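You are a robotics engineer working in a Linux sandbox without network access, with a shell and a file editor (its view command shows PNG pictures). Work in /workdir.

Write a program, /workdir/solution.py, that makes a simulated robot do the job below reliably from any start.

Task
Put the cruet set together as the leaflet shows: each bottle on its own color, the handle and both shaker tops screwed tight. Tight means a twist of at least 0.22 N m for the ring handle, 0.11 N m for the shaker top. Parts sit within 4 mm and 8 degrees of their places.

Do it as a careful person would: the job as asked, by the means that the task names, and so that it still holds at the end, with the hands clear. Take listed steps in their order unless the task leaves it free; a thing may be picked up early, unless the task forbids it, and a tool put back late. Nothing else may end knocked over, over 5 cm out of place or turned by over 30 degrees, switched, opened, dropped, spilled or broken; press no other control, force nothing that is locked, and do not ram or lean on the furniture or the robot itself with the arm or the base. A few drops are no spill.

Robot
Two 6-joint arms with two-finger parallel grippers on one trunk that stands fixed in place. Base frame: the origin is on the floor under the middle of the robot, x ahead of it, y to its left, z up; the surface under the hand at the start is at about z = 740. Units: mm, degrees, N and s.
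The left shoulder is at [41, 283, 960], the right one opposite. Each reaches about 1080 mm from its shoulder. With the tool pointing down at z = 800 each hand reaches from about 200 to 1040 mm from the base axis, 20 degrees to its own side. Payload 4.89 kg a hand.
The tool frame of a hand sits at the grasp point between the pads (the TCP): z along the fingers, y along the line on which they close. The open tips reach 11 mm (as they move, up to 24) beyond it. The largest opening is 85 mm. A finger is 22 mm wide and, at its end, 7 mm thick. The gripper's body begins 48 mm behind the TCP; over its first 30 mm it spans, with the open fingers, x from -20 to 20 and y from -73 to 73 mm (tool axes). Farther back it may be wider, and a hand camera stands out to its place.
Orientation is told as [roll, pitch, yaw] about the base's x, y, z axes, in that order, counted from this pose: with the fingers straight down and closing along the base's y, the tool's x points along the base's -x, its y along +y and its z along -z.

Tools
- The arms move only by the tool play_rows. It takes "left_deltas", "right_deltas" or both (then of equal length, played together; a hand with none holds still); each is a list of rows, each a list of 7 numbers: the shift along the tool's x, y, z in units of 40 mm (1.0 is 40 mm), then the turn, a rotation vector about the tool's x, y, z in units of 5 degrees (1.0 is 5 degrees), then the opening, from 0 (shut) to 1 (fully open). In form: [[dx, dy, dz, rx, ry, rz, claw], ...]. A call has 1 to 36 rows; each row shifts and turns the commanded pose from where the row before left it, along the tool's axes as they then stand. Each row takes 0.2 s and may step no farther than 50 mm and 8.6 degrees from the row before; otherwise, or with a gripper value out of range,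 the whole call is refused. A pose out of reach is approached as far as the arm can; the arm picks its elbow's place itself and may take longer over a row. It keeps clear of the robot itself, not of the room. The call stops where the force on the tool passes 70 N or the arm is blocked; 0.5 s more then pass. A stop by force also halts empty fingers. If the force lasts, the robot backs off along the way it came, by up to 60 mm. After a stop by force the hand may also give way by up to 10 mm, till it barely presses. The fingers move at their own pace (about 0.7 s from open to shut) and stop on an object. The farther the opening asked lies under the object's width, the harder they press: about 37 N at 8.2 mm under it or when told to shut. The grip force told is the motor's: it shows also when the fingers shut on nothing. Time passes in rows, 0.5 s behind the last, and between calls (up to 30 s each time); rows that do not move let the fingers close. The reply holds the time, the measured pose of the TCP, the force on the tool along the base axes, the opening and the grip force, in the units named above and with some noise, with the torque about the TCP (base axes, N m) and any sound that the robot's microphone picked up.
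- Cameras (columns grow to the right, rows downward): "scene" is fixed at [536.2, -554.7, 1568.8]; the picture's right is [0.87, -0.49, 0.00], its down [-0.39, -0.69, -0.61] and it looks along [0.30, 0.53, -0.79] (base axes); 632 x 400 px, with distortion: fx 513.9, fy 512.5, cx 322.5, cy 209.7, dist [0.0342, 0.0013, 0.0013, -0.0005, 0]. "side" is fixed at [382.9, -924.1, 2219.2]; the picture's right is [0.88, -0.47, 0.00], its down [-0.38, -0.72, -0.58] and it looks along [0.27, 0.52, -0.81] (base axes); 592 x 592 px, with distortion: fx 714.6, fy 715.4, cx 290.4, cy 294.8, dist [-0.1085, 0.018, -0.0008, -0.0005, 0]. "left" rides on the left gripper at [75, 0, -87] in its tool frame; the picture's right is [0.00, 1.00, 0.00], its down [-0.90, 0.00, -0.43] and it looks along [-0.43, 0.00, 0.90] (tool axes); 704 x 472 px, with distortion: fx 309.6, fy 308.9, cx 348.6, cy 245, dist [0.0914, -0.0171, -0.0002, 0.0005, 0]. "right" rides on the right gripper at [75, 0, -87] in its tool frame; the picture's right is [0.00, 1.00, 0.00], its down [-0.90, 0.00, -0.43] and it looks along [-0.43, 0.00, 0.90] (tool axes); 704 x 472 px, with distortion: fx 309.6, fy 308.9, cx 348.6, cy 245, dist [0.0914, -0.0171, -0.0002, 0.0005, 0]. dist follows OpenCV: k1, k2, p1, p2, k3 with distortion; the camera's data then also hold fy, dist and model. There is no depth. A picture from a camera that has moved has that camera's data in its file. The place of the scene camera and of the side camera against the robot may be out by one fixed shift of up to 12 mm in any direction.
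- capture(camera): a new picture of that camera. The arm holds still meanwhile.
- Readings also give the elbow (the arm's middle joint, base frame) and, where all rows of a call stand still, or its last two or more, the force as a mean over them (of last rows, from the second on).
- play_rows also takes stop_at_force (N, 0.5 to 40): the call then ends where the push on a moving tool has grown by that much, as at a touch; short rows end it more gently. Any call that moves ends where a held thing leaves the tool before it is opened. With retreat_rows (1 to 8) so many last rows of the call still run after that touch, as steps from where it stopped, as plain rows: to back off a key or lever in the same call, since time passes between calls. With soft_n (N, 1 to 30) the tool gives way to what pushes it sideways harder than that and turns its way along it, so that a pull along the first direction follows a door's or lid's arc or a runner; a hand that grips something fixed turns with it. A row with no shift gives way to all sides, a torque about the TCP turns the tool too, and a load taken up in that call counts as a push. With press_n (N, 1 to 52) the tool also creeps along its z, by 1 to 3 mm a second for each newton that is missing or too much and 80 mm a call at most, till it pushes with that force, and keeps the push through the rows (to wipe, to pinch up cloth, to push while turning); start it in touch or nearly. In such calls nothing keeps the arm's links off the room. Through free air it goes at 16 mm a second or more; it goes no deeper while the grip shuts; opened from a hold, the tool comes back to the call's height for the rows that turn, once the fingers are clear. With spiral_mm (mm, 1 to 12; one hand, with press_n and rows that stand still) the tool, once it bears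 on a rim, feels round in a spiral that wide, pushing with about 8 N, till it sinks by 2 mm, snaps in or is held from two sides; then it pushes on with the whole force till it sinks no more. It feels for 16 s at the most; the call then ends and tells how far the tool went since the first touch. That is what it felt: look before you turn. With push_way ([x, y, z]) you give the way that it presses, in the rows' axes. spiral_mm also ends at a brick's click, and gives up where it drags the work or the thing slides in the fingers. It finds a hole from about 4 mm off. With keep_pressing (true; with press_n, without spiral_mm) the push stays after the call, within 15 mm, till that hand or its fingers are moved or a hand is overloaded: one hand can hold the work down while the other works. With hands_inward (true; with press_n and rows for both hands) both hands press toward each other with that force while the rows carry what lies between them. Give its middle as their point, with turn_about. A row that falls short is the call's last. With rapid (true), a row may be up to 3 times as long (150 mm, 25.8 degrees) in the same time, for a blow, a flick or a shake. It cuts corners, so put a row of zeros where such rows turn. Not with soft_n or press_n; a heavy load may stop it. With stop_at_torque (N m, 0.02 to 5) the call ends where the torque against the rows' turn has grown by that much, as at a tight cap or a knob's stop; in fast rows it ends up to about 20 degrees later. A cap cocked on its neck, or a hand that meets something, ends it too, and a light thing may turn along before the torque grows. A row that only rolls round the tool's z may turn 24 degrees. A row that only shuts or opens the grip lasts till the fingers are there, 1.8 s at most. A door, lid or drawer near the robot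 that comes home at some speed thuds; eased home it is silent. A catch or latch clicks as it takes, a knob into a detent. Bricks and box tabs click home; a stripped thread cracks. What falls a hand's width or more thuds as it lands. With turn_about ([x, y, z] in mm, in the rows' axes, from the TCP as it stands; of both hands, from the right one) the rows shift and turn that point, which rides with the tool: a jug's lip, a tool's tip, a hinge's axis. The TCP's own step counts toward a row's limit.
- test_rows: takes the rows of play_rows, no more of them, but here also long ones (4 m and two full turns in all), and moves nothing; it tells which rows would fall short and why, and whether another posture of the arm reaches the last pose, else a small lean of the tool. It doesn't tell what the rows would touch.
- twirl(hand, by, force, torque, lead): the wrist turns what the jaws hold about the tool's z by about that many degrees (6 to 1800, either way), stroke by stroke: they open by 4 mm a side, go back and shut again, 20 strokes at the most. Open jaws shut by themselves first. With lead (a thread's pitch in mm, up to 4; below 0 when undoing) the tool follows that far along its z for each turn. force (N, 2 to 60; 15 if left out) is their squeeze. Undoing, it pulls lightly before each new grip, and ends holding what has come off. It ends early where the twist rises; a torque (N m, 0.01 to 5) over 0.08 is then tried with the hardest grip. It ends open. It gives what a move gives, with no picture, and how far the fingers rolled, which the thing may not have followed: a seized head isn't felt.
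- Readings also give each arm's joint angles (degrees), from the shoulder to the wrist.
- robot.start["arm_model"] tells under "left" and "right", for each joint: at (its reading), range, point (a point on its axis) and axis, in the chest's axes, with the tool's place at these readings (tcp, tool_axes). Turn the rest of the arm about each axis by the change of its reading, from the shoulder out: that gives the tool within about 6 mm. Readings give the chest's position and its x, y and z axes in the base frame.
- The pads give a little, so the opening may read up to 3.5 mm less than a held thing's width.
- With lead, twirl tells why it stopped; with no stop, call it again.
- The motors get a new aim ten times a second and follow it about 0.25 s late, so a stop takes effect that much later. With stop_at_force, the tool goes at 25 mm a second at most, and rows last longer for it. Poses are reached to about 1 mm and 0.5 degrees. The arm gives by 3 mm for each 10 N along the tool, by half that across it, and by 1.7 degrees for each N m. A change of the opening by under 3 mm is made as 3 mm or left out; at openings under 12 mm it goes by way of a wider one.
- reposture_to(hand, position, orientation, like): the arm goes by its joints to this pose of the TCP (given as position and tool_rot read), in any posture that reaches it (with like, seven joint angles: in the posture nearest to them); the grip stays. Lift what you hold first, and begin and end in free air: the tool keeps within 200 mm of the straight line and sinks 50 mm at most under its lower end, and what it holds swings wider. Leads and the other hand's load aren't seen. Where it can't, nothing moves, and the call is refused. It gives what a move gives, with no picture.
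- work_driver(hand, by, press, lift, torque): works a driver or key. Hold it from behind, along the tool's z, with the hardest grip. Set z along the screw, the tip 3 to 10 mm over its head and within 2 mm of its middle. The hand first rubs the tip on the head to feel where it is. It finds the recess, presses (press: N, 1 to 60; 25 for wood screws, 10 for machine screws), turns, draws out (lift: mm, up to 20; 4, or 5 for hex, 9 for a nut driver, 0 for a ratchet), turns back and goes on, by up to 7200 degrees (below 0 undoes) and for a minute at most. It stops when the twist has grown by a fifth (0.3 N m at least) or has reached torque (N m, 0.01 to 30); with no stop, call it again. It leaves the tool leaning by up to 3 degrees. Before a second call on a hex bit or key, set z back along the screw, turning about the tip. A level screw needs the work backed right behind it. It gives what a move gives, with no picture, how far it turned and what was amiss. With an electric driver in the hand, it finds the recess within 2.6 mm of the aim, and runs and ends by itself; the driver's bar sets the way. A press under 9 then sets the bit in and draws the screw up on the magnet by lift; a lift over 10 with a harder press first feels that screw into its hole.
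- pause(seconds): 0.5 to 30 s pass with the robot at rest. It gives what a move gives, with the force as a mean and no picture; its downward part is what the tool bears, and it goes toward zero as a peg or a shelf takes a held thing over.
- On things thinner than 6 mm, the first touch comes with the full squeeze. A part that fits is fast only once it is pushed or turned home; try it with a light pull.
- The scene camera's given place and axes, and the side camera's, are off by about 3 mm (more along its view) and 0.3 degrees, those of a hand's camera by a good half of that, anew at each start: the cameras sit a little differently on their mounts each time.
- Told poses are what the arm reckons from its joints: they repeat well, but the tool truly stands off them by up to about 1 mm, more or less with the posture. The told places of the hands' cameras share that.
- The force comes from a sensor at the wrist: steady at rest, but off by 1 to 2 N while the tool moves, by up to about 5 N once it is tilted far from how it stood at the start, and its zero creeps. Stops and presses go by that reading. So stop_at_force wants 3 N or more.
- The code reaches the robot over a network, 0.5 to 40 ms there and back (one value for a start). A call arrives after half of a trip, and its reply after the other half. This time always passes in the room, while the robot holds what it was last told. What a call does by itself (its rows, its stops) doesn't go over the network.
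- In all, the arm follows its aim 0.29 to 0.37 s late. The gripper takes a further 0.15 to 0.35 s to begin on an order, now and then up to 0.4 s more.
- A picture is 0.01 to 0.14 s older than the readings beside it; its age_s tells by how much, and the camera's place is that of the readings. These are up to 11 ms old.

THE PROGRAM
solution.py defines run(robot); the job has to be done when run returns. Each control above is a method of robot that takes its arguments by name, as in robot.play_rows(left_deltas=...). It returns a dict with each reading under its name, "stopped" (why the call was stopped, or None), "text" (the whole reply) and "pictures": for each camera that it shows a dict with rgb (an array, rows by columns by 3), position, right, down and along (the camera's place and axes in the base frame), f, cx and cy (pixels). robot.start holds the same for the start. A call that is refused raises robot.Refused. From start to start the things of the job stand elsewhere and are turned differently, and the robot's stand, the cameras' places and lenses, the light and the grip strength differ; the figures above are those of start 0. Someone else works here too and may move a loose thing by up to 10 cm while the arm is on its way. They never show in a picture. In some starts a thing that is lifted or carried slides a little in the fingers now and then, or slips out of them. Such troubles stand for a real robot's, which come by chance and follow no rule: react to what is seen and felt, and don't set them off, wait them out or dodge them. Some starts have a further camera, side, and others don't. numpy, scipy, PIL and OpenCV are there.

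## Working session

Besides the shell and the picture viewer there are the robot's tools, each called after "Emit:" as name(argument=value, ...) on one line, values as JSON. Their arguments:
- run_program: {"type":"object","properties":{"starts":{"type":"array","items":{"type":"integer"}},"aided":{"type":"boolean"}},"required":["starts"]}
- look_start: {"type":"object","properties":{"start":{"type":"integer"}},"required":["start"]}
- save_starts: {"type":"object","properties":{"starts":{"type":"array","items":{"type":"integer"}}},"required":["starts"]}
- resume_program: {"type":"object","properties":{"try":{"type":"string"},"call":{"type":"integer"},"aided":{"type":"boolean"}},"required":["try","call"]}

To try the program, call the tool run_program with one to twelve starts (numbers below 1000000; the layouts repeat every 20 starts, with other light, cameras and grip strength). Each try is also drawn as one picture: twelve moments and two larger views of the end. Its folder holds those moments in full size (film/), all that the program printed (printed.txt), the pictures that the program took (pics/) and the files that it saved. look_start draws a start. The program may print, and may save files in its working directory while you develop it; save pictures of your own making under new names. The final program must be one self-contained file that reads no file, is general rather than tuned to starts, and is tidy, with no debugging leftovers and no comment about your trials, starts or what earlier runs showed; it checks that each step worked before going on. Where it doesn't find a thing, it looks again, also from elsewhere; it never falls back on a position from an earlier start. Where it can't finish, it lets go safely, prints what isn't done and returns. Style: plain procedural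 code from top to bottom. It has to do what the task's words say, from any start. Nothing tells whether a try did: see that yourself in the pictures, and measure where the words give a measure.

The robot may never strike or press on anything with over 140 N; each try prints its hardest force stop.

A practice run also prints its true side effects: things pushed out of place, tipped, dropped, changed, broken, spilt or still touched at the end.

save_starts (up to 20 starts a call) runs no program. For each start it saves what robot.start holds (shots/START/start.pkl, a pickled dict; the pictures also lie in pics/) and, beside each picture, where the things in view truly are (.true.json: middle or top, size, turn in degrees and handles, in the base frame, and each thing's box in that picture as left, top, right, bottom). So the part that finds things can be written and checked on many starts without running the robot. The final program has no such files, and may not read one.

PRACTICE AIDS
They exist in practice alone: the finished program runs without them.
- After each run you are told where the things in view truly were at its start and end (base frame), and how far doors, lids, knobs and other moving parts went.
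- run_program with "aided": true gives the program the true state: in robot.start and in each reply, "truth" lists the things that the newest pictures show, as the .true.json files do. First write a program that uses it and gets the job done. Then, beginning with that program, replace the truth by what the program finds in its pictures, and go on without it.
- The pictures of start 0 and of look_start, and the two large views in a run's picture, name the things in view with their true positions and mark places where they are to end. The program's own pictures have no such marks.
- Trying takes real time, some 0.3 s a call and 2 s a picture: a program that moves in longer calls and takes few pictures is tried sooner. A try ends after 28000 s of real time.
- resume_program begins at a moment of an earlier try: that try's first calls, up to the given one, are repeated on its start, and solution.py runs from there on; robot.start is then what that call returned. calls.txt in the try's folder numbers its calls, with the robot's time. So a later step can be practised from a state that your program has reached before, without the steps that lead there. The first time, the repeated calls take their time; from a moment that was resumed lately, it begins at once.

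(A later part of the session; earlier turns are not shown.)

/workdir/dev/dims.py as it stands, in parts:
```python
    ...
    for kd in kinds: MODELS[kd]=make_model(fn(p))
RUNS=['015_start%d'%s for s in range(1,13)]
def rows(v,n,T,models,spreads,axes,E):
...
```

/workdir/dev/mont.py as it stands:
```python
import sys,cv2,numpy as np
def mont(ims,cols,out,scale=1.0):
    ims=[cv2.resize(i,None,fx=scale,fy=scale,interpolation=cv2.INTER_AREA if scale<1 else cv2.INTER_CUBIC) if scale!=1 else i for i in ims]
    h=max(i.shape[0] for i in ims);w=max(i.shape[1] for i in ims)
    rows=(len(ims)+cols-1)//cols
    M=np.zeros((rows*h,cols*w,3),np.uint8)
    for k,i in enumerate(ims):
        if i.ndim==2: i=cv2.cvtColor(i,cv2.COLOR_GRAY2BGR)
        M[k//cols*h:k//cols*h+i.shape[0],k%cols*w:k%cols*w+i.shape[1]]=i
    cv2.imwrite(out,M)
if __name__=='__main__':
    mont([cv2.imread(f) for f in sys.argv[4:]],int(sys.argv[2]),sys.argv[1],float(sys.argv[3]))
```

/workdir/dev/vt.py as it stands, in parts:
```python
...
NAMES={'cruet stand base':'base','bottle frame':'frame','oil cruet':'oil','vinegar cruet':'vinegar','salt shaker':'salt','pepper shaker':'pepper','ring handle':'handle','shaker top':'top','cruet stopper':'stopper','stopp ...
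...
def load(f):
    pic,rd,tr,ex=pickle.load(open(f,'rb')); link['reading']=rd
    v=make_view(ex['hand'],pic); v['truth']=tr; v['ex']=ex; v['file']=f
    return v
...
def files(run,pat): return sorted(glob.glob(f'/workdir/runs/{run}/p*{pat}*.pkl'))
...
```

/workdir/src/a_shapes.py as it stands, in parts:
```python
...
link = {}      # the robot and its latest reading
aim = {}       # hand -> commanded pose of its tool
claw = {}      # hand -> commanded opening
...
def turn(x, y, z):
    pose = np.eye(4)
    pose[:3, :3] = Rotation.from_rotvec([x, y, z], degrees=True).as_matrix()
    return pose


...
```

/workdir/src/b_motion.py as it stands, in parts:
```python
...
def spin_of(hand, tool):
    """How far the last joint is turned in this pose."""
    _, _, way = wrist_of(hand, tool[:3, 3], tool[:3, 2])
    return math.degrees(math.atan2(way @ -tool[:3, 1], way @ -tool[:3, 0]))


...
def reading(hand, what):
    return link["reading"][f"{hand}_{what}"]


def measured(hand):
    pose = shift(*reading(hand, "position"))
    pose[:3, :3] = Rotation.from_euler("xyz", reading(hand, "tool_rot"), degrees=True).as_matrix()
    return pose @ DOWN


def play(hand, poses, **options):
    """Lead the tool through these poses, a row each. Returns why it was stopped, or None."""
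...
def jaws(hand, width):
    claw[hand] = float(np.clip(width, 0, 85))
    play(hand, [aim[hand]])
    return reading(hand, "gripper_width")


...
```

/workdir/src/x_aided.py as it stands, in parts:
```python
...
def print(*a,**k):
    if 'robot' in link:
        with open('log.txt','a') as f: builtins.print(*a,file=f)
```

View /workdir/dev/m1.png

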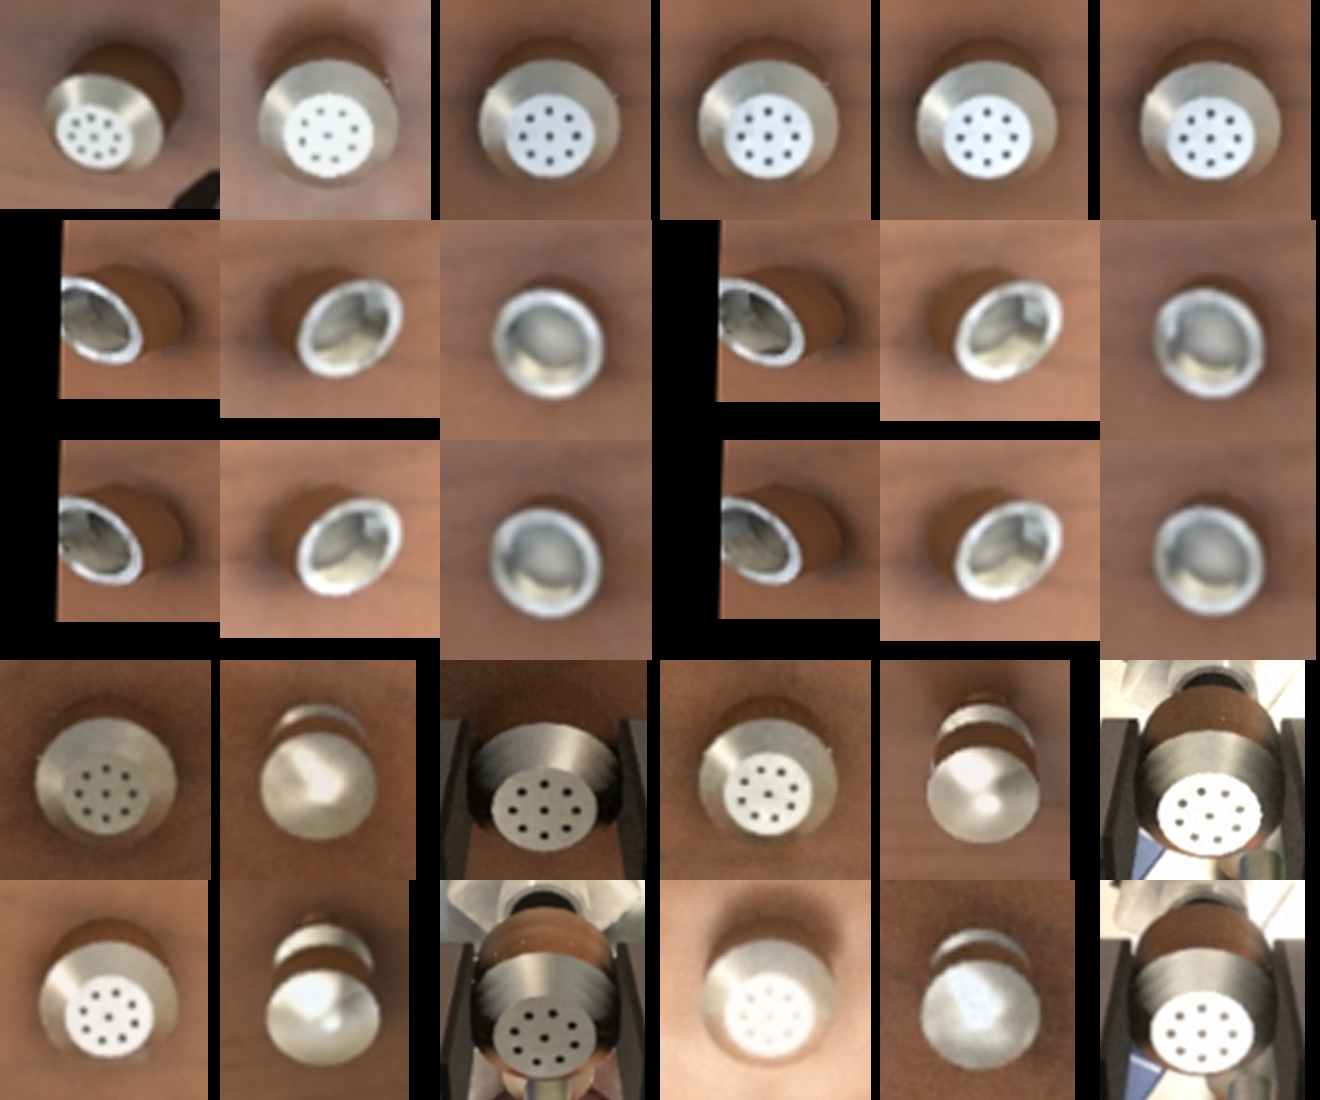

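```bash
cd /workdir/runs; grep -B2 -A3 "left the tool" 015*/log.txt 014*/log.txt | cut -c1-220; grep -A1 "pick_up.*False" 015*/log.txt | cut -c1-200 | head -30; grep SLID 015*/log.txt | cut -c1-150 | head -40
```

```text
015_start1/log.txt-AFTER pepper [526.0, -212.0, 791.0] 13.0 0 [752.0, 830.0]
015_start1/log.txt-pick_up t=537 ('salt', 'right', True, 'tilt', 8, 'cost', 8.0, 'w', 36.1)
015_start1/log.txt:  !! right 538.8 stopped in row 5 (right hand): the held thing left the tool; the commanded pose is now the measured one [] [678.6, -240.8, 926.6] 0.0
015_start1/log.txt-   FAILED salt
015_start1/log.txt-found salt [673.0, -237.0, 779.0] 145.0 0
015_start1/log.txt-pick_up t=580 ('salt', 'right', True, 'tilt', 8, 'cost', 8.0, 'w', 36.1)
--
015_start10/log.txt-put_down t=714 ('top1', True, [770.0, -300.0, 740.0])
015_start10/log.txt-pick_up t=729 ('top2', 'right', True, 'tilt', 8, 'cost', 8.6, 'w', 28.8)
015_start10/log.txt:  !! right 731.9 stopped in row 12 (right hand): the held thing left the tool; the commanded pose is now the measured one [] [747.5, -221.8, 790.9] 0.0
015_start10/log.txt-put_down t=735 ('top2', False, [750.0, -220.0, 740.0])
015_start10/log.txt-found top2 [825.0, -206.0, 751.0] -57.0 180
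015_start10/log.txt-found top2 [825.0, -206.0, 751.0] -57.0 180
--
015_start2/log.txt-put_down t=142 ('handle', True, [610.0, 500.0, 740.0])
015_start2/log.txt-pick_up t=160 ('handle', 'left', True, 'tilt', 0, 'cost', 5.5, 'w', 7.9)
015_start2/log.txt:  !! left 163.0 stopped in row 11 (left hand): the held thing left the tool; the commanded pose is now the measured one [] [627.4, 357.0, 924.9] 0.0
015_start2/log.txt-   FAILED handle
015_start2/log.txt-found handle [621.0, 405.0, 782.0] -49.0 0
015_start2/log.txt-pick_up t=210 ('handle', 'left', True, 'tilt', 0, 'cost', 5.4, 'w', 7.6)
015_start1/log.txt:pick_up t=243 ('frame', 'right', False, 'tilt', 0, 'cost', 4.9, 'w', 45.6)
015_start1/log.txt-pick_up t=258 ('frame', 'right', True, 'tilt', 0, 'cost', 5.0, 'w', 24.7)
--
015_start6/log.txt:pick_up t=109 ('frame', 'right', False, 'tilt', 0, 'cost', 7.1, 'w', 45.6)
015_start6/log.txt-found frame [774.0, 90.0, 750.0] 10.0 0
--
015_start8/log.txt:pick_up t=124 ('frame', 'left', False, 'tilt', 8, 'cost', 9.2, 'w', 45.5)
015_start8/log.txt-found frame [923.0, 407.0, 750.0] -18.0 0
015_start1/log.txt:HELD frame off(tool) [-0.5 -0.1  4.6] tilt 0 exp 0 w 24.7 SLID
015_start1/log.txt:HELD frame off(tool) [ 0.8 -0.2 -2.2] tilt 2 exp 0 w 24.3 SLID
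015_start10/log.txt:HELD frame off(tool) [-0.7  0.2  2.2] tilt 0 exp 0 w 24.8 SLID
015_start11/log.txt:HELD oil off(tool) [-0.2  0.1  2.2] tilt 1 exp 0 w 36.0 SLID
015_start11/log.txt:HELD top2 off(tool) [ 0.3 -0.2 -1.1] tilt 4 exp 0 w 28.8 SLID
015_start2/log.txt:HELD salt off(tool) [ 0.2 -0.2  3.8] tilt 2 exp 0 w 36.0 SLID
015_start2/log.txt:HELD salt off(tool) [-0.2  0.1  3.8] tilt 2 exp 0 w 36.0 SLID
015_start2/log.txt:HELD oil off(tool) [1.6 0.  3.8] tilt 1 exp 0 w 36.0 SLID
015_start3/log.txt:HELD handle off(tool) [ 0.7 -0.6  1.8] tilt 1 exp 0 w 7.8 SLID
015_start3/log.txt:HELD pepper off(tool) [ 0.1 -0.3  5.2] tilt 3 exp 0 w 35.9 SLID
015_start3/log.txt:HELD vinegar off(tool) [-0.5  0.8  3.7] tilt 2 exp 0 w 35.9 SLID
015_start3/log.txt:HELD top2 off(tool) [ 0.5 -0.8 -2.5] tilt 0 exp 0 w 28.9 SLID
015_start5/log.txt:HELD stopper2 off(tool) [ 1.2  1.4 -1.2] tilt 2 exp 0 w 20.7 SLID
015_start8/log.txt:HELD handle off(tool) [ 0.5 -0.2  2.6] tilt 100 exp 97 w 23.9 SLID
015_start8/log.txt:HELD handle off(tool) [-1.1  0.4  2.9] tilt 2 exp 0 w 7.5 SLID
015_start8/log.txt:HELD vinegar off(tool) [ 1.3 -0.   2.5] tilt 0 exp 0 w 35.9 SLID
015_start8/log.txt:HELD top1 off(tool) [-0.6  0.2 -3.3] tilt 0 exp 0 w 28.9 SLIDgrep: 014*/log.txt: No such file or directory
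```

```bash
cd /workdir/dev; cat > /tmp/s5.py <<'E'
import sys; sys.path.insert(0,'/workdir/dev')
from vt import *
for r in range(1,13):
    run='015_start%d'%r; out=[]
    for tag in ('after_frame','after_handle','after_oil','after_top2','after_stopper2'):
        fs=files(run,tag)
        if not fs: continue
        tr=pickle.load(open(fs[-1],'rb'))[2]; d={NAMES.get(t['name']):t for t in tr}
        if 'base' in d and 'frame' in d:
            out.append(f"{tag[6:]}: b{d['base']['yaw']:.0f} f{(d['frame']['yaw']-d['base']['yaw']+45)%90-45:.0f} {np.subtract(d['frame']['centre'],d['base']['centre'])[:2]}")
    print(r,' | '.join(out))
E
python3 /tmp/s5.py; cd ../runs; grep -h -A14 "pick_up.*top1.*True" 015_start{2,3,6}/log.txt | grep twist | awk '{printf "%.3f ", $2} END {print ""}'; for r in 2 3 5 6 7 8 9 11 12; do grep -E "twist|^screw" 015_start$r/log.txt | awk '{if($1=="twist") printf "%.2f ", $2; else printf "| "} END {print ""}'; done
```

```text
1 frame: b-75 f0 [0. 0.] | handle: b-75 f0 [0. 0.] | oil: b-75 f0 [0. 0.] | top2: b-75 f0 [0. 0.] | stopper2: b-75 f0 [0. 0.]
2 frame: b-17 f2 [0. 0.] | handle: b-17 f2 [0. 0.] | oil: b-20 f2 [0. 1.] | top2: b-20 f2 [0. 1.] | stopper2: b-20 f2 [0. 1.]
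3 frame: b75 f0 [1. 0.] | handle: b75 f0 [0. 1.] | oil: b75 f0 [0. 1.] | top2: b75 f0 [0. 1.] | stopper2: b75 f0 [0. 1.]
4 frame: b-99 f1 [0. 0.] | handle: b-99 f0 [0. 0.] | oil: b-99 f0 [0. 0.] | top2: b-99 f0 [0. 0.] | stopper2: b-99 f0 [0. 0.]
5 frame: b-150 f0 [0. 0.] | handle: b-151 f0 [0. 0.] | oil: b-151 f0 [0. 0.] | top2: b-151 f0 [0. 0.] | stopper2: b-151 f0 [0. 0.]
6 frame: b15 f1 [0. 1.] | handle: b15 f0 [0. 0.] | oil: b15 f0 [0. 0.] | top2: b14 f1 [0. 0.] | stopper2: b14 f1 [0. 0.]
7 frame: b-105 f-1 [1. 1.] | handle: b-105 f-1 [1. 1.] | oil: b-105 f-1 [1. 1.] | top2: b-105 f-1 [0. 1.] | stopper2: b-105 f-1 [1. 1.]
8 frame: b-120 f0 [0. 1.] | handle: b-120 f0 [0. 0.] | oil: b-120 f0 [0. 0.] | top2: b-120 f0 [0. 0.] | stopper2: b-120 f0 [0. 0.]
9 frame: b165 f0 [ 0. -1.] | handle: b163 f0 [0. 0.] | oil: b165 f0 [0. 0.] | top2: b165 f0 [0. 0.] | stopper2: b165 f0 [0. 0.]
10 frame: b-165 f2 [0. 0.] | handle: b-165 f2 [0. 0.] | oil: b-166 f1 [0. 0.] | stopper2: b-166 f1 [0. 0.]
11 frame: b135 f0 [0. 0.] | handle: b134 f0 [0. 0.] | oil: b134 f0 [0. 0.] | top2: b134 f0 [0. 0.] | stopper2: b134 f0 [0. 0.]
12 frame: b75 f-1 [ 1. -1.] | handle: b75 f-1 [ 1. -1.] | oil: b75 f0 [ 1. -1.] | top2: b75 f0 [ 1. -1.] | stopper2: b75 f0 [ 1. -1.]
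-0.091 -0.001 0.039 0.129 0.140 0.140 0.189 0.169 0.189 0.178 0.179 0.158 0.010 0.020 0.090 0.110 0.160 0.170 0.160 0.120 0.070 0.180 0.200 0.008 0.019 0.099 0.109 0.119 0.099 0.149 0.169 0.179 0.199 
-0.10 0.09 0.15 0.21 0.22 0.29 0.33 0.39 | -0.09 -0.00 0.04 0.13 0.14 0.14 0.19 0.17 0.19 0.18 0.18 0.16 0.09 0.05 | -0.16 -0.02 -0.01 0.08 0.10 0.09 0.11 0.13 0.17 0.14 0.18 0.15 0.21 | 
-0.04 0.09 0.10 0.15 0.22 0.26 0.30 0.39 | 0.01 0.02 0.09 0.11 0.16 0.17 0.16 0.12 0.07 0.18 0.20 | -0.00 -0.00 0.13 0.15 0.18 0.20 | 
-0.06 0.07 0.08 0.13 0.16 0.20 0.23 0.33 0.39 | 0.01 0.03 0.09 0.10 0.13 0.10 0.16 0.18 0.18 0.19 | -0.01 -0.00 0.02 0.11 0.10 0.14 0.19 | 
-0.09 0.09 0.13 0.16 0.22 0.30 0.33 0.38 | 0.01 0.02 0.10 0.11 0.12 0.10 0.15 0.17 0.18 0.20 | 0.03 0.03 0.05 0.14 0.16 0.15 0.13 0.11 0.15 0.15 0.19 0.18 0.22 | 
-0.06 0.11 0.20 0.29 0.36 | -0.00 0.12 0.11 0.16 0.16 0.17 0.21 | 0.02 0.02 0.13 0.13 0.13 0.17 0.15 0.20 | 
-0.07 0.12 0.15 0.19 0.26 0.29 0.36 0.41 | 0.00 0.03 0.04 0.15 0.19 | 0.02 0.09 0.10 0.14 0.12 0.16 0.15 0.19 | 
-0.06 0.07 0.11 0.14 0.21 0.25 0.27 0.31 0.41 | -0.04 -0.04 0.12 0.12 0.17 0.15 0.25 | -0.04 -0.04 0.11 0.10 0.14 0.14 0.15 0.16 0.24 | 
-0.10 0.15 0.21 0.27 0.33 0.42 | -0.02 -0.01 0.12 0.13 0.14 0.14 0.15 0.14 0.17 0.17 0.18 0.23 | -0.03 -0.01 0.07 0.15 0.15 0.16 0.17 0.19 0.16 0.11 0.16 0.22 | 
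-0.05 0.11 0.19 0.24 0.32 0.41 | -0.00 0.01 0.15 0.17 0.16 0.18 0.21 | 0.04 0.01 0.16 0.19 | 
```

```bash
cd /workdir/runs/015_start7; grep -E "^screw|^pick_up" log.txt; head -3 calls.txt | cut -c1-200; T=$(grep "^screw.*top1" log.txt | sed 's/.*t=\([0-9]*\).*/\1/'); awk -v t=$T '{print}' calls.txt | grep -n "" | awk -v t=$T 'BEGIN{FS="[ \t]+"} {print}' | cut -c1-150 | sed -n '1,2p'; wc -l calls.txt
```

```text
pick_up t=44 ('base', 'left', True, 'tilt', 0, 'cost', 6.8, 'w', 10.0)
pick_up t=119 ('frame', 'left', True, 'tilt', 0, 'cost', 5.5, 'w', 24.8)
pick_up t=172 ('handle', 'left', True, 'tilt', 49, 'cost', 19.2, 'w', 24.1)
pick_up t=200 ('handle', 'left', True, 'tilt', 0, 'cost', 5.1, 'w', 7.8)
screw t=346 ('handle', True)
pick_up t=366 ('pepper', 'left', True, 'tilt', 8, 'cost', 8.3, 'w', 35.9)
pick_up t=400 ('salt', 'left', True, 'tilt', 8, 'cost', 8.9, 'w', 35.9)
pick_up t=437 ('vinegar', 'right', True, 'tilt', 0, 'cost', 8.8, 'w', 35.9)
pick_up t=474 ('oil', 'left', True, 'tilt', 0, 'cost', 8.3, 'w', 35.9)
pick_up t=510 ('top1', 'left', True, 'tilt', 0, 'cost', 10.7, 'w', 28.9)
screw t=612 ('top1', True)
pick_up t=636 ('top2', 'left', True, 'tilt', 0, 'cost', 11.4, 'w', 28.9)
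screw t=738 ('top2', True)
pick_up t=757 ('stopper1', 'left', True, 'tilt', 0, 'cost', 4.9, 'w', 20.7)
pick_up t=798 ('stopper2', 'left', True, 'tilt', 0, 'cost', 6.0, 'w', 21.1)
1 2.9 s play_rows
2 4.4 s play_rows
3 4.4 s capture
1:1 2.9 s play_rows
2:2 4.4 s play_rows
495 calls.txt
```

```bash
cd /workdir; awk '$2>610 && $2<614' runs/015_start7/calls.txt; cat src/a_shapes.py src/b_motion.py > solution.py; cat >> solution.py <<'E'

def run(robot):
    link.update(robot=robot, reading=robot.start)
    hand='left'
    aim[hand], claw[hand] = measured(hand), 0.0
    def show(tag):
        play(hand,[aim[hand]]*3); r=link['reading']; T=measured(hand)
        tr={t['name']+str(i):t for i,t in enumerate(robot.capture(camera=hand)['truth'])}
        near=[(k[:8],t['yaw'],t['tilt'],t['foot_top_z'][0]) for k,t in tr.items() if np.linalg.norm(np.array(t['centre'][:2])-T[:2,3])<8 or 'base' in k]
        print(tag,round(spin_of(hand,T),1),'tw',round(-T[:3,2]@reading(hand,'torque'),3),reading(hand,'ft_force'),near,[l for l in r['text'].split('\n') if 'sound' in l])
    def roll(d,n=1):
        play(hand,[aim[hand]@turn(0,0,d*(i+1)/n) for i in range(n)])
        t=link['reading']['text']
        if 'crack' in t: print('CRACK',t[:300])
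    show('start')
    for k in range(4):
        jaws(hand,37); show('open'); roll(-24,2); jaws(hand,0); show('shut')
        for i in range(6):
            roll(4); show(' ')
E
```

```text
353 610.7 s play_rows
354 611.7 s play_rows
355 613.0 s play_rows
```

Emit:
resume_program(try="015_start7", call=354, aided=true)

```text
start 7: the program ran to its end; ended at 691 s after 102 calls; force stops 0; side effects: cr top is still touched; picture: runs/016_start7/film.png
truly, at the start (base frame, mm): cruet stand base middle [914.0, 207.0, 782.0], turned -103.0 degrees; bottle frame middle [672.0, 348.0, 750.0], turned 49.0 degrees; oil cruet middle [773.0, 174.0, 790.0], turned -30.0 degrees; cruet stopper middle [659.0, 474.0, 760.0], turned 26.0 degrees; vinegar cruet middle [847.0, -52.0, 790.0], turned 7.0 degrees; cruet stopper middle [921.0, 385.0, 760.0], turned -162.0 degrees; salt shaker middle [792.0, 107.0, 779.0], turned -84.0 degrees; pepper shaker middle [712.0, 84.0, 779.0], turned 150.0 degrees; ring handle middle [918.0, 61.0, 749.0], turned -177.0 degrees; shaker top middle [598.0, -147.0, 751.0], turned -129.0 degrees; shaker top middle [751.0, -61.0, 751.0], turned -34.0 degrees; stopper holder middle [820.0, 500.0, 751.0], turned -90.0 degrees
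truly, at the end (base frame, mm): cruet stand base middle [549.0, 170.0, 782.0], turned -105.0 degrees; bottle frame middle [549.0, 171.0, 800.0], turned -16.0 degrees; oil cruet middle [591.0, 193.0, 802.0], turned 75.0 degrees; cruet stopper middle [659.0, 474.0, 760.0], turned 26.0 degrees; vinegar cruet middle [573.0, 129.0, 802.0], turned 75.0 degrees; cruet stopper middle [921.0, 385.0, 760.0], turned -162.0 degrees; salt shaker middle [525.0, 212.0, 791.0], turned -109.0 degrees; pepper shaker middle [508.0, 146.0, 791.0], turned -105.0 degrees; ring handle middle [549.0, 170.0, 853.0], turned 166.0 degrees; shaker top middle [526.0, 212.0, 829.0], turned -170.0 degrees; shaker top middle [751.0, -61.0, 751.0], turned -34.0 degrees; stopper holder middle [820.0, 500.0, 751.0], turned -90.0 degrees
, 0, 740.0), ('salt sha', -109.0, 0, 752.0), ('shaker t', -170.0, 0, 818.0)] []
  -85.4 tw 0.34 [-0.1, -0.3, 0.1] [('cruet st', -105.0, 0, 740.0), ('salt sha', -109.0, 0, 752.0), ('shaker t', -170.0, 0, 818.0)] []
  -89.0 tw 0.41 [-0.5, -0.8, 0.2] [('cruet st', -105.0, 0, 740.0), ('salt sha', -109.0, 0, 752.0), ('shaker t', -170.0, 0, 818.0)] []
open -89.7 tw 0.02 [-0.1, -0.5, 0.3] [('cruet st', -105.0, 0, 740.0), ('salt sha', -108.0, 0, 752.0), ('shaker t', -169.0, 0, 818.0)] []
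shut -65.6 tw 0.01 [0.0, -0.5, 0.2] [('cruet st', -105.0, 0, 740.0), ('salt sha', -108.0, 1, 752.0), ('shaker t', -169.0, 1, 818.0)] []
  -69.1 tw 0.33 [-0.2, -0.1, 0.2] [('cruet st', -105.0, 0, 740.0), ('salt sha', -109.0, 1, 752.0), ('shaker t', -170.0, 1, 818.0)] []
  -73.2 tw 0.25 [-0.1, -0.4, 0.1] [('cruet st', -105.0, 0, 740.0), ('salt sha', -109.0, 1, 752.0), ('shaker t', -170.0, 1, 818.0)] []
  -77.5 tw 0.18 [0.0, -0.6, 0.1] [('cruet st', -105.0, 0, 740.0), ('salt sha', -109.0, 0, 752.0), ('shaker t', -170.0, 0, 818.0)] []
  -81.4 tw 0.16 [-0.2, -0.2, -0.1] [('cruet st', -105.0, 0, 740.0), ('salt sha', -109.0, 0, 752.0), ('shaker t', -170.0, 0, 818.0)] []
  -85.2 tw 0.32 [0.0, 0.0, 0.3] [('cruet st', -105.0, 0, 740.0), ('salt sha', -109.0, 0, 752.0), ('shaker t', -170.0, 0, 818.0)] []
  -89.2 tw 0.46 [-0.1, -0.4, 0.1] [('cruet st', -105.0, 0, 740.0), ('salt sha', -109.0, 0, 752.0), ('shaker t', -170.0, 0, 818.0)] []
open -89.7 tw 0.01 [-0.3, -0.4, 0.0] [('cruet st', -105.0, 0, 740.0), ('salt sha', -109.0, 0, 752.0), ('shaker t', -169.0, 0, 818.0)] []
shut -65.7 tw 0.02 [-0.2, -0.3, 0.2] [('cruet st', -105.0, 0, 740.0), ('salt sha', -108.0, 1, 752.0), ('shaker t', -169.0, 1, 818.0)] []
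  -69.5 tw 0.34 [-0.1, -0.3, 0.1] [('cruet st', -105.0, 0, 740.0), ('salt sha', -109.0, 1, 752.0), ('shaker t', -170.0, 1, 818.0)] []
  -73.2 tw 0.25 [-0.1, -0.2, 0.4] [('cruet st', -105.0, 0, 740.0), ('salt sha', -109.0, 1, 752.0), ('shaker t', -170.0, 1, 818.0)] []
  -77.6 tw 0.16 [-0.3, -0.7, 0.1] [('cruet st', -105.0, 0, 740.0), ('salt sha', -109.0, 0, 752.0), ('shaker t', -170.0, 0, 818.0)] []
  -81.5 tw 0.16 [-0.1, -0.1, -0.1] [('cruet st', -105.0, 0, 740.0), ('salt sha', -109.0, 0, 752.0), ('shaker t', -170.0, 0, 818.0)] []
  -85.3 tw 0.3 [-0.5, -0.7, 0.1] [('cruet st', -105.0, 0, 740.0), ('salt sha', -109.0, 0, 752.0), ('shaker t', -170.0, 0, 818.0)] []
  -89.2 tw 0.44 [0.2, -0.1, 0.1] [('cruet st', -105.0, 0, 740.0), ('salt sha', -109.0, 0, 752.0), ('shaker t', -170.0, 0, 818.0)] []
```

```bash
cd /workdir/runs/016_start7; sed -e "s/\[('cruet st'//; s/, 0, 740.0)//; s/, 752.0)//" printed.txt | cut -c1-130 | head -22
```

```text
start -89.3 tw 0.21 [-0.1, -0.6, 0.0] , -105.0, ('salt sha', -109.0, 1, ('shaker t', -162.0, 1, 818.0)] []
open -89.8 tw 0.02 [-0.2, -0.5, 0.2] , -105.0, ('salt sha', -108.0, 0, ('shaker t', -161.0, 0, 818.0)] []
shut -65.7 tw 0.02 [-0.2, -0.3, -0.1] , -105.0, ('salt sha', -107.0, 0, ('shaker t', -161.0, 0, 818.0)] []
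  -69.5 tw 0.21 [-0.1, -0.3, -0.1] , -105.0, ('salt sha', -109.0, 0, ('shaker t', -164.0, 0, 818.0)] []
  -73.4 tw 0.19 [0.0, -0.3, 0.0] , -105.0, ('salt sha', -109.0, 0, ('shaker t', -168.0, 0, 818.0)] []
  -77.5 tw 0.19 [0.0, -0.2, 0.1] , -105.0, ('salt sha', -109.0, 0, ('shaker t', -170.0, 0, 818.0)] []
  -81.5 tw 0.17 [-0.2, -0.2, -0.1] , -105.0, ('salt sha', -109.0, 0, ('shaker t', -170.0, 0, 818.0)] []
  -85.0 tw 0.32 [0.3, 0.2, 0.0] , -105.0, ('salt sha', -109.0, 0, ('shaker t', -170.0, 0, 818.0)] []
  -89.1 tw 0.44 [0.3, -0.3, -0.1] , -105.0, ('salt sha', -109.0, 0, ('shaker t', -170.0, 0, 818.0)] []
open -90.1 tw -0.0 [0.0, -0.5, -0.1] , -105.0, ('salt sha', -108.0, 0, ('shaker t', -169.0, 0, 818.0)] []
shut -65.7 tw 0.01 [-0.2, -0.2, 0.1] , -105.0, ('salt sha', -108.0, 0, ('shaker t', -169.0, 0, 818.0)] []
  -69.3 tw 0.35 [-0.1, 0.2, -0.2] , -105.0, ('salt sha', -109.0, 1, ('shaker t', -170.0, 1, 818.0)] []
  -73.3 tw 0.26 [0.0, -0.5, -0.1] , -105.0, ('salt sha', -109.0, 0, ('shaker t', -170.0, 0, 818.0)] []
  -77.6 tw 0.18 [-0.2, -0.3, -0.2] , -105.0, ('salt sha', -109.0, 0, ('shaker t', -170.0, 0, 818.0)] []
  -81.5 tw 0.16 [0.0, -0.3, -0.2] , -105.0, ('salt sha', -109.0, 0, ('shaker t', -170.0, 0, 818.0)] []
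  -85.4 tw 0.34 [-0.1, -0.3, 0.1] , -105.0, ('salt sha', -109.0, 0, ('shaker t', -170.0, 0, 818.0)] []
  -89.0 tw 0.41 [-0.5, -0.8, 0.2] , -105.0, ('salt sha', -109.0, 0, ('shaker t', -170.0, 0, 818.0)] []
open -89.7 tw 0.02 [-0.1, -0.5, 0.3] , -105.0, ('salt sha', -108.0, 0, ('shaker t', -169.0, 0, 818.0)] []
shut -65.6 tw 0.01 [0.0, -0.5, 0.2] , -105.0, ('salt sha', -108.0, 1, ('shaker t', -169.0, 1, 818.0)] []
  -69.1 tw 0.33 [-0.2, -0.1, 0.2] , -105.0, ('salt sha', -109.0, 1, ('shaker t', -170.0, 1, 818.0)] []
  -73.2 tw 0.25 [-0.1, -0.4, 0.1] , -105.0, ('salt sha', -109.0, 1, ('shaker t', -170.0, 1, 818.0)] []
  -77.5 tw 0.18 [0.0, -0.6, 0.1] , -105.0, ('salt sha', -109.0, 0, ('shaker t', -170.0, 0, 818.0)] []
```

```bash
cd /workdir/runs; for r in 1 2 3 4 5 6 7 8 9 10 11 12; do grep -E "^touch_down" 015_start$r/log.txt | grep -E "pepper|salt|oil|vinegar|frame" | sed -E "s/touch_down t=[0-9]+ \('(...)[a-z]*', ([-0-9.]+), \[(.*)\]\)/\1 \2[\3]/; s/, /,/g" | awk '{split($2,a,"["); if (a[1]>1.2) printf "%s ", $0; else printf "%s=%s ",$1,a[1]} END {print ""}'; done; grep -h -E "pushed|pressed|AFTER stopper" 015_start{2,3,5}/log.txt | cut -c1-100
```

```text
fra 18.3[-0.1,-0.1,1.1] fra 17.2[0.1,0.6,-1.1] fra 15.2[3.6,2.1,-5.0] fra 16.5[0.3,0.5,-0.3] fra 16.6[0.0,0.2,0.7] fra 16.9[0.2,0.6,-2.4] fra 18.0[-0.5,0.1,0.4] fra 16.9[0.4,1.0,-0.5] fra 16.3[0.6,1.0,-0.3] fra 17.2[-0.1,0.4,-1.6] fra 16.8[0.4,-0.8,-0.2] fra 17.5[0.4,-0.5,-1.1] fra 17.6[0.7,0.8,-0.1] fra 17.7[0.3,0.1,1.1] fra 17.6[0.2,0.8,0.9] fra 17.3[2.5,1.9,-0.5] fra 17.5[3.3,2.3,-2.8] fra 17.2[0.8,0.6,-0.7] fra 17.0[0.0,0.2,0.8] fra 16.6[0.3,0.5,0.2] fra 16.2[-0.3,1.6,-0.7] fra=0.3 fra=-0.3 pep 3.7[-0.2,0.5,-1.6] pep 4.0[0.9,1.2,0.2] pep=-0.2 sal=0.1 vin=-0.1 oil=0.3 
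fra 17.3[-1.3,-0.8,0.1] fra=-0.1 pep=-0.2 sal 39.5[1.6,-1.2,-2.4] sal 8.8[-0.2,0.2,-1.5] sal 9.4[3.5,-3.7,-0.5] sal 9.9[0.7,3.1,0.5] sal 12.8[0.5,0.7,-1.9] sal 10.1[-6.4,1.8,1.1] sal 13.6[-2.8,0.2,-2.6] sal 7.9[0.4,-1.0,1.1] sal 9.4[0.7,-0.5,0.6] sal 9.7[0.4,0.8,-0.2] sal 12.3[-5.6,1.8,-3.2] sal 16.0[-1.1,-0.4,-0.7] sal 19.7[0.6,-0.7,-1.3] sal 12.2[-1.9,-3.2,-2.2] sal 8.6[0.5,0.2,-0.1] sal 7.8[-0.1,-0.3,0.3] sal 7.6[1.2,-0.5,0.5] sal 10.8[2.9,-1.2,-1.7] sal 9.3[1.2,0.9,1.2] sal 9.7[0.8,0.4,0.8] sal 9.4[-0.4,0.3,0.6] sal=0.6 sal 39.6[0.7,-1.2,-0.9] sal 39.3[0.0,-1.1,-1.3] sal 30.5[-3.5,0.7,-1.5] sal 7.6[0.7,-0.7,-0.1] sal 7.4[-0.5,-0.5,0.1] sal 9.1[-0.6,-0.6,0.1] sal 12.7[-0.3,-0.6,-1.0] sal 7.5[-0.2,-1.5,0.8] sal 10.1[-0.7,-5.5,-2.3] sal 13.4[3.0,-1.7,-2.0] sal 12.3[0.8,2.2,-2.3] sal 9.2[-0.5,0.3,0.1] sal 10.1[1.4,5.2,-2.7] sal 13.1[-4.7,1.1,-2.9] sal 15.9[-3.8,-2.7,-1.8] sal 19.6[-3.3,-1.4,-1.7] sal 11.9[0.2,-0.8,-1.1] sal 13.0[-0.8,-4.9,-2.5] sal 12.6[-1.5,-4.1,-1.5] sal 7.5[0.5,-1.9,0.6] sal 8.5[3.4,-1.5,-0.8] sal=0.4 sal 39.8[1.4,1.3,-0.9] sal 41.9[0.3,-1.2,1.3] sal 40.8[-0.1,0.3,0.9] sal 4.9[0.6,-0.4,0.2] sal 7.0[1.4,2.1,-1.9] sal 9.3[1.3,3.6,-1.9] sal 11.5[2.2,3.6,-1.1] sal 4.6[-0.6,-1.5,0.9] sal 4.8[-0.7,-1.2,0.3] sal 5.2[-0.3,-1.6,0.3] sal 4.5[0.0,-0.1,0.8] sal=0.3 vin=-0.2 oil 5.2[1.2,0.7,-1.1] oil 4.9[-1.8,1.7,-2.3] oil 5.4[-0.6,2.9,-3.5] oil=-0.0 
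fra=-0.2 pep=0.4 sal=0.4 vin 39.7[0.5,0.7,-1.4] vin 40.5[-1.0,0.5,-0.9] vin 39.8[-0.5,-0.4,-0.2] vin=0.7 oil=-0.4 
fra=0.2 pep=0.6 sal=-0.1 vin=0.2 oil=-0.0 
fra 18.0[-0.4,0.0,-1.7] fra 17.6[-1.7,-1.2,-0.8] fra 17.7[-1.6,-0.7,-0.3] fra 17.6[-2.1,-1.9,-0.7] fra 18.0[-0.3,-1.5,-0.4] fra 18.0[0.0,-1.4,-0.7] fra=-0.5 pep=0.1 sal=0.1 vin 40.3[1.1,1.1,-1.7] vin 40.6[-0.5,1.1,-0.6] vin 40.5[0.4,0.2,-1.7] vin 40.5[0.0,0.3,-2.1] vin 40.4[-0.5,0.1,-0.8] vin 21.0[0.3,0.8,-1.6] vin=0.1 oil=-0.1 
fra 17.2[-1.0,-0.2,-1.7] fra 18.0[-0.2,0.1,-1.4] fra 17.0[-0.3,0.1,-1.6] fra 16.7[-0.7,-0.3,-1.7] fra=0.0 pep=0.0 sal=-0.1 vin=0.1 oil=-0.1 
fra 18.2[-0.4,-0.3,-1.0] fra 18.1[-0.4,-0.3,-0.7] fra 17.5[-0.6,0.6,1.1] fra 17.5[-0.3,0.0,-0.9] fra=-0.2 pep=-0.0 sal=-0.1 vin=-0.2 oil=0.0 
fra 18.0[0.5,0.4,-1.5] fra 17.7[0.6,1.7,-0.5] fra 17.9[0.1,0.2,-1.0] fra 17.4[-0.7,1.2,0.6] fra 17.5[0.0,0.3,-1.7] fra 16.5[0.6,0.8,-1.7] fra 17.8[0.1,0.9,-0.9] fra 17.9[0.6,1.4,-0.6] fra 18.6[0.2,-0.1,0.6] fra 17.4[-0.1,-0.1,-0.9] fra 17.7[-0.2,0.2,-1.6] fra 17.1[-0.2,0.5,-1.5] fra=-0.1 pep=0.0 sal=0.0 vin=0.1 oil=-0.2 
fra=-0.2 pep 41.3[0.7,0.9,-0.1] pep 40.6[0.6,0.9,-0.4] pep=-0.0 sal=-0.2 vin 41.7[-0.2,-0.2,0.6] vin 41.7[-0.5,0.2,0.9] vin 40.7[-1.4,0.6,-0.6] vin 41.8[0.1,0.0,0.4] vin 41.7[0.2,0.6,-0.3] vin 41.8[0.0,-0.1,0.4] vin 41.2[-0.1,0.6,-1.2] vin 40.6[0.0,0.1,-0.9] vin 40.7[0.1,0.6,-0.3] vin 41.6[0.2,-0.2,0.4] vin 41.5[0.1,0.2,0.9] vin 41.4[-0.2,0.0,0.5] vin 41.6[0.3,-0.2,0.9] vin 41.6[0.3,0.1,0.3] vin 41.6[0.2,0.0,0.6] vin 40.7[-0.1,0.2,-1.1] vin 39.9[-1.5,-0.1,-0.5] vin=-0.7 oil 40.5[-0.4,0.1,0.4] oil 42.0[0.4,-0.3,-0.1] oil 41.2[-0.4,0.2,-0.2] oil 41.7[0.4,0.2,-0.1] oil 40.8[-2.1,0.2,1.4] oil 40.5[-0.5,0.3,-0.3] oil 3.8[0.4,0.2,-1.8] oil 4.3[-2.7,2.1,0.7] oil 4.8[-3.3,2.5,-0.7] oil 8.3[-3.0,0.8,-1.7]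 oil 3.3[-0.4,0.0,-1.2] oil 7.3[1.0,-0.1,-1.6] oil 10.4[0.3,-5.4,-2.8] oil 6.6[0.6,0.0,-1.6] oil 10.2[0.8,-0.2,-1.6] oil 12.2[0.9,0.2,-1.3] oil 14.2[3.2,3.1,-1.7] oil 9.0[0.7,3.2,-1.7] oil 4.0[-2.5,0.7,1.3] oil 4.4[-2.6,0.5,-1.4] oil 7.3[-4.0,0.2,-1.4] oil=-0.3 oil 4.9[1.3,-0.2,-1.4] oil 8.9[1.1,0.3,-1.6] oil 4.4[3.6,-2.3,-2.1] oil 7.7[-0.3,-2.8,-0.7] oil=0.2 
fra=0.4 pep 39.9[1.2,-0.4,-0.8] pep 3.8[0.2,-1.3,-0.4] pep 4.2[-2.7,-0.4,0.7] pep=-0.2 sal 39.3[0.3,1.3,-1.5] sal 4.4[0.7,2.1,-1.6] sal=0.0 vin=0.4 oil=0.2 
fra 17.3[0.2,0.2,-2.1] fra 16.5[0.6,-1.7,-1.9] fra 16.8[-0.6,0.3,-1.9] fra 17.1[0.2,-0.7,0.0] fra 16.4[1.5,-1.0,-1.9] fra 16.8[-0.3,1.0,-1.4] fra 16.7[-0.6,-0.4,-1.4] fra 16.3[0.0,-0.4,-2.1] fra 16.8[-1.6,-0.9,-2.5] fra 18.6[0.1,-0.1,0.0] fra 17.8[0.9,-0.8,0.1] fra 16.5[2.9,0.3,-2.6] fra 18.0[0.3,1.0,-0.1] fra 16.9[-0.4,0.5,-0.8] fra 18.2[-0.5,0.3,-1.2] fra 17.5[-0.5,-0.1,-0.8] fra 17.3[-1.6,0.7,0.6] fra 18.3[-0.6,0.1,-1.0] fra 18.5[-0.6,0.5,0.3] fra 17.4[-0.4,0.2,-1.0] fra 17.8[0.1,-0.7,-0.8] fra=-0.6 fra=-0.3 pep=0.1 sal=0.2 vin 40.1[-0.2,1.2,-1.6] vin 39.9[-1.0,1.4,-0.9] vin=0.1 oil=-0.3 
fra=-0.0 pep=0.1 sal 40.0[0.1,-1.3,0.6] sal 40.8[0.5,-1.2,0.2] sal 40.4[0.5,-0.8,-0.2] sal 41.1[-0.2,-1.8,-0.3] sal 41.3[-0.2,-1.0,-1.2] sal 32.9[1.2,-0.8,-0.6] sal=0.0 vin=0.1 oil=-0.2 
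   pushed 6.800000000000068 [0.1, -1.6, 0.8]
   pressed -1.7719860862216592 [-3.3, 0.1, 36.4]
AFTER stopper1 [642.0, 114.0, 859.0] -62.0 5 [838.0, 881.0]
   pushed 3.699999999999932 [0.3, -1.5, 0.7]
   pressed -2.5719860862216137 [-3.4, -0.3, 32.0]
AFTER stopper2 [706.0, 93.0, 858.0] -104.0 0 [838.0, 879.0]
   pushed 3.400000000000091 [-0.6, 1.4, -1.8]
   pressed -2.1719860862216365 [-4.6, 2.8, 32.4]
AFTER stopper1 [649.0, -5.0, 858.0] -152.0 0 [838.0, 879.0]
   pushed 3.300000000000068 [0.0, 1.8, 0.8]
   pressed -1.971986086221591 [-4.0, 3.5, 36.1]
AFTER stopper2 [667.0, 62.0, 858.0] 59.0 0 [838.0, 879.0]
   pushed 7.099999999999909 [-1.8, -0.5, 1.2]
   pressed -1.6719860862215228 [-5.7, 1.6, 36.7]
AFTER stopper1 [686.0, 49.0, 858.0] -45.0 0 [838.0, 879.0]
   pushed 6.599158378638549 [-1.7, 0.5, -1.0]
   pressed -1.5719860862215 [-5.3, 3.6, 36.5]
AFTER stopper2 [628.0, 15.0, 858.0] 28.0 0 [838.0, 879.0]
```

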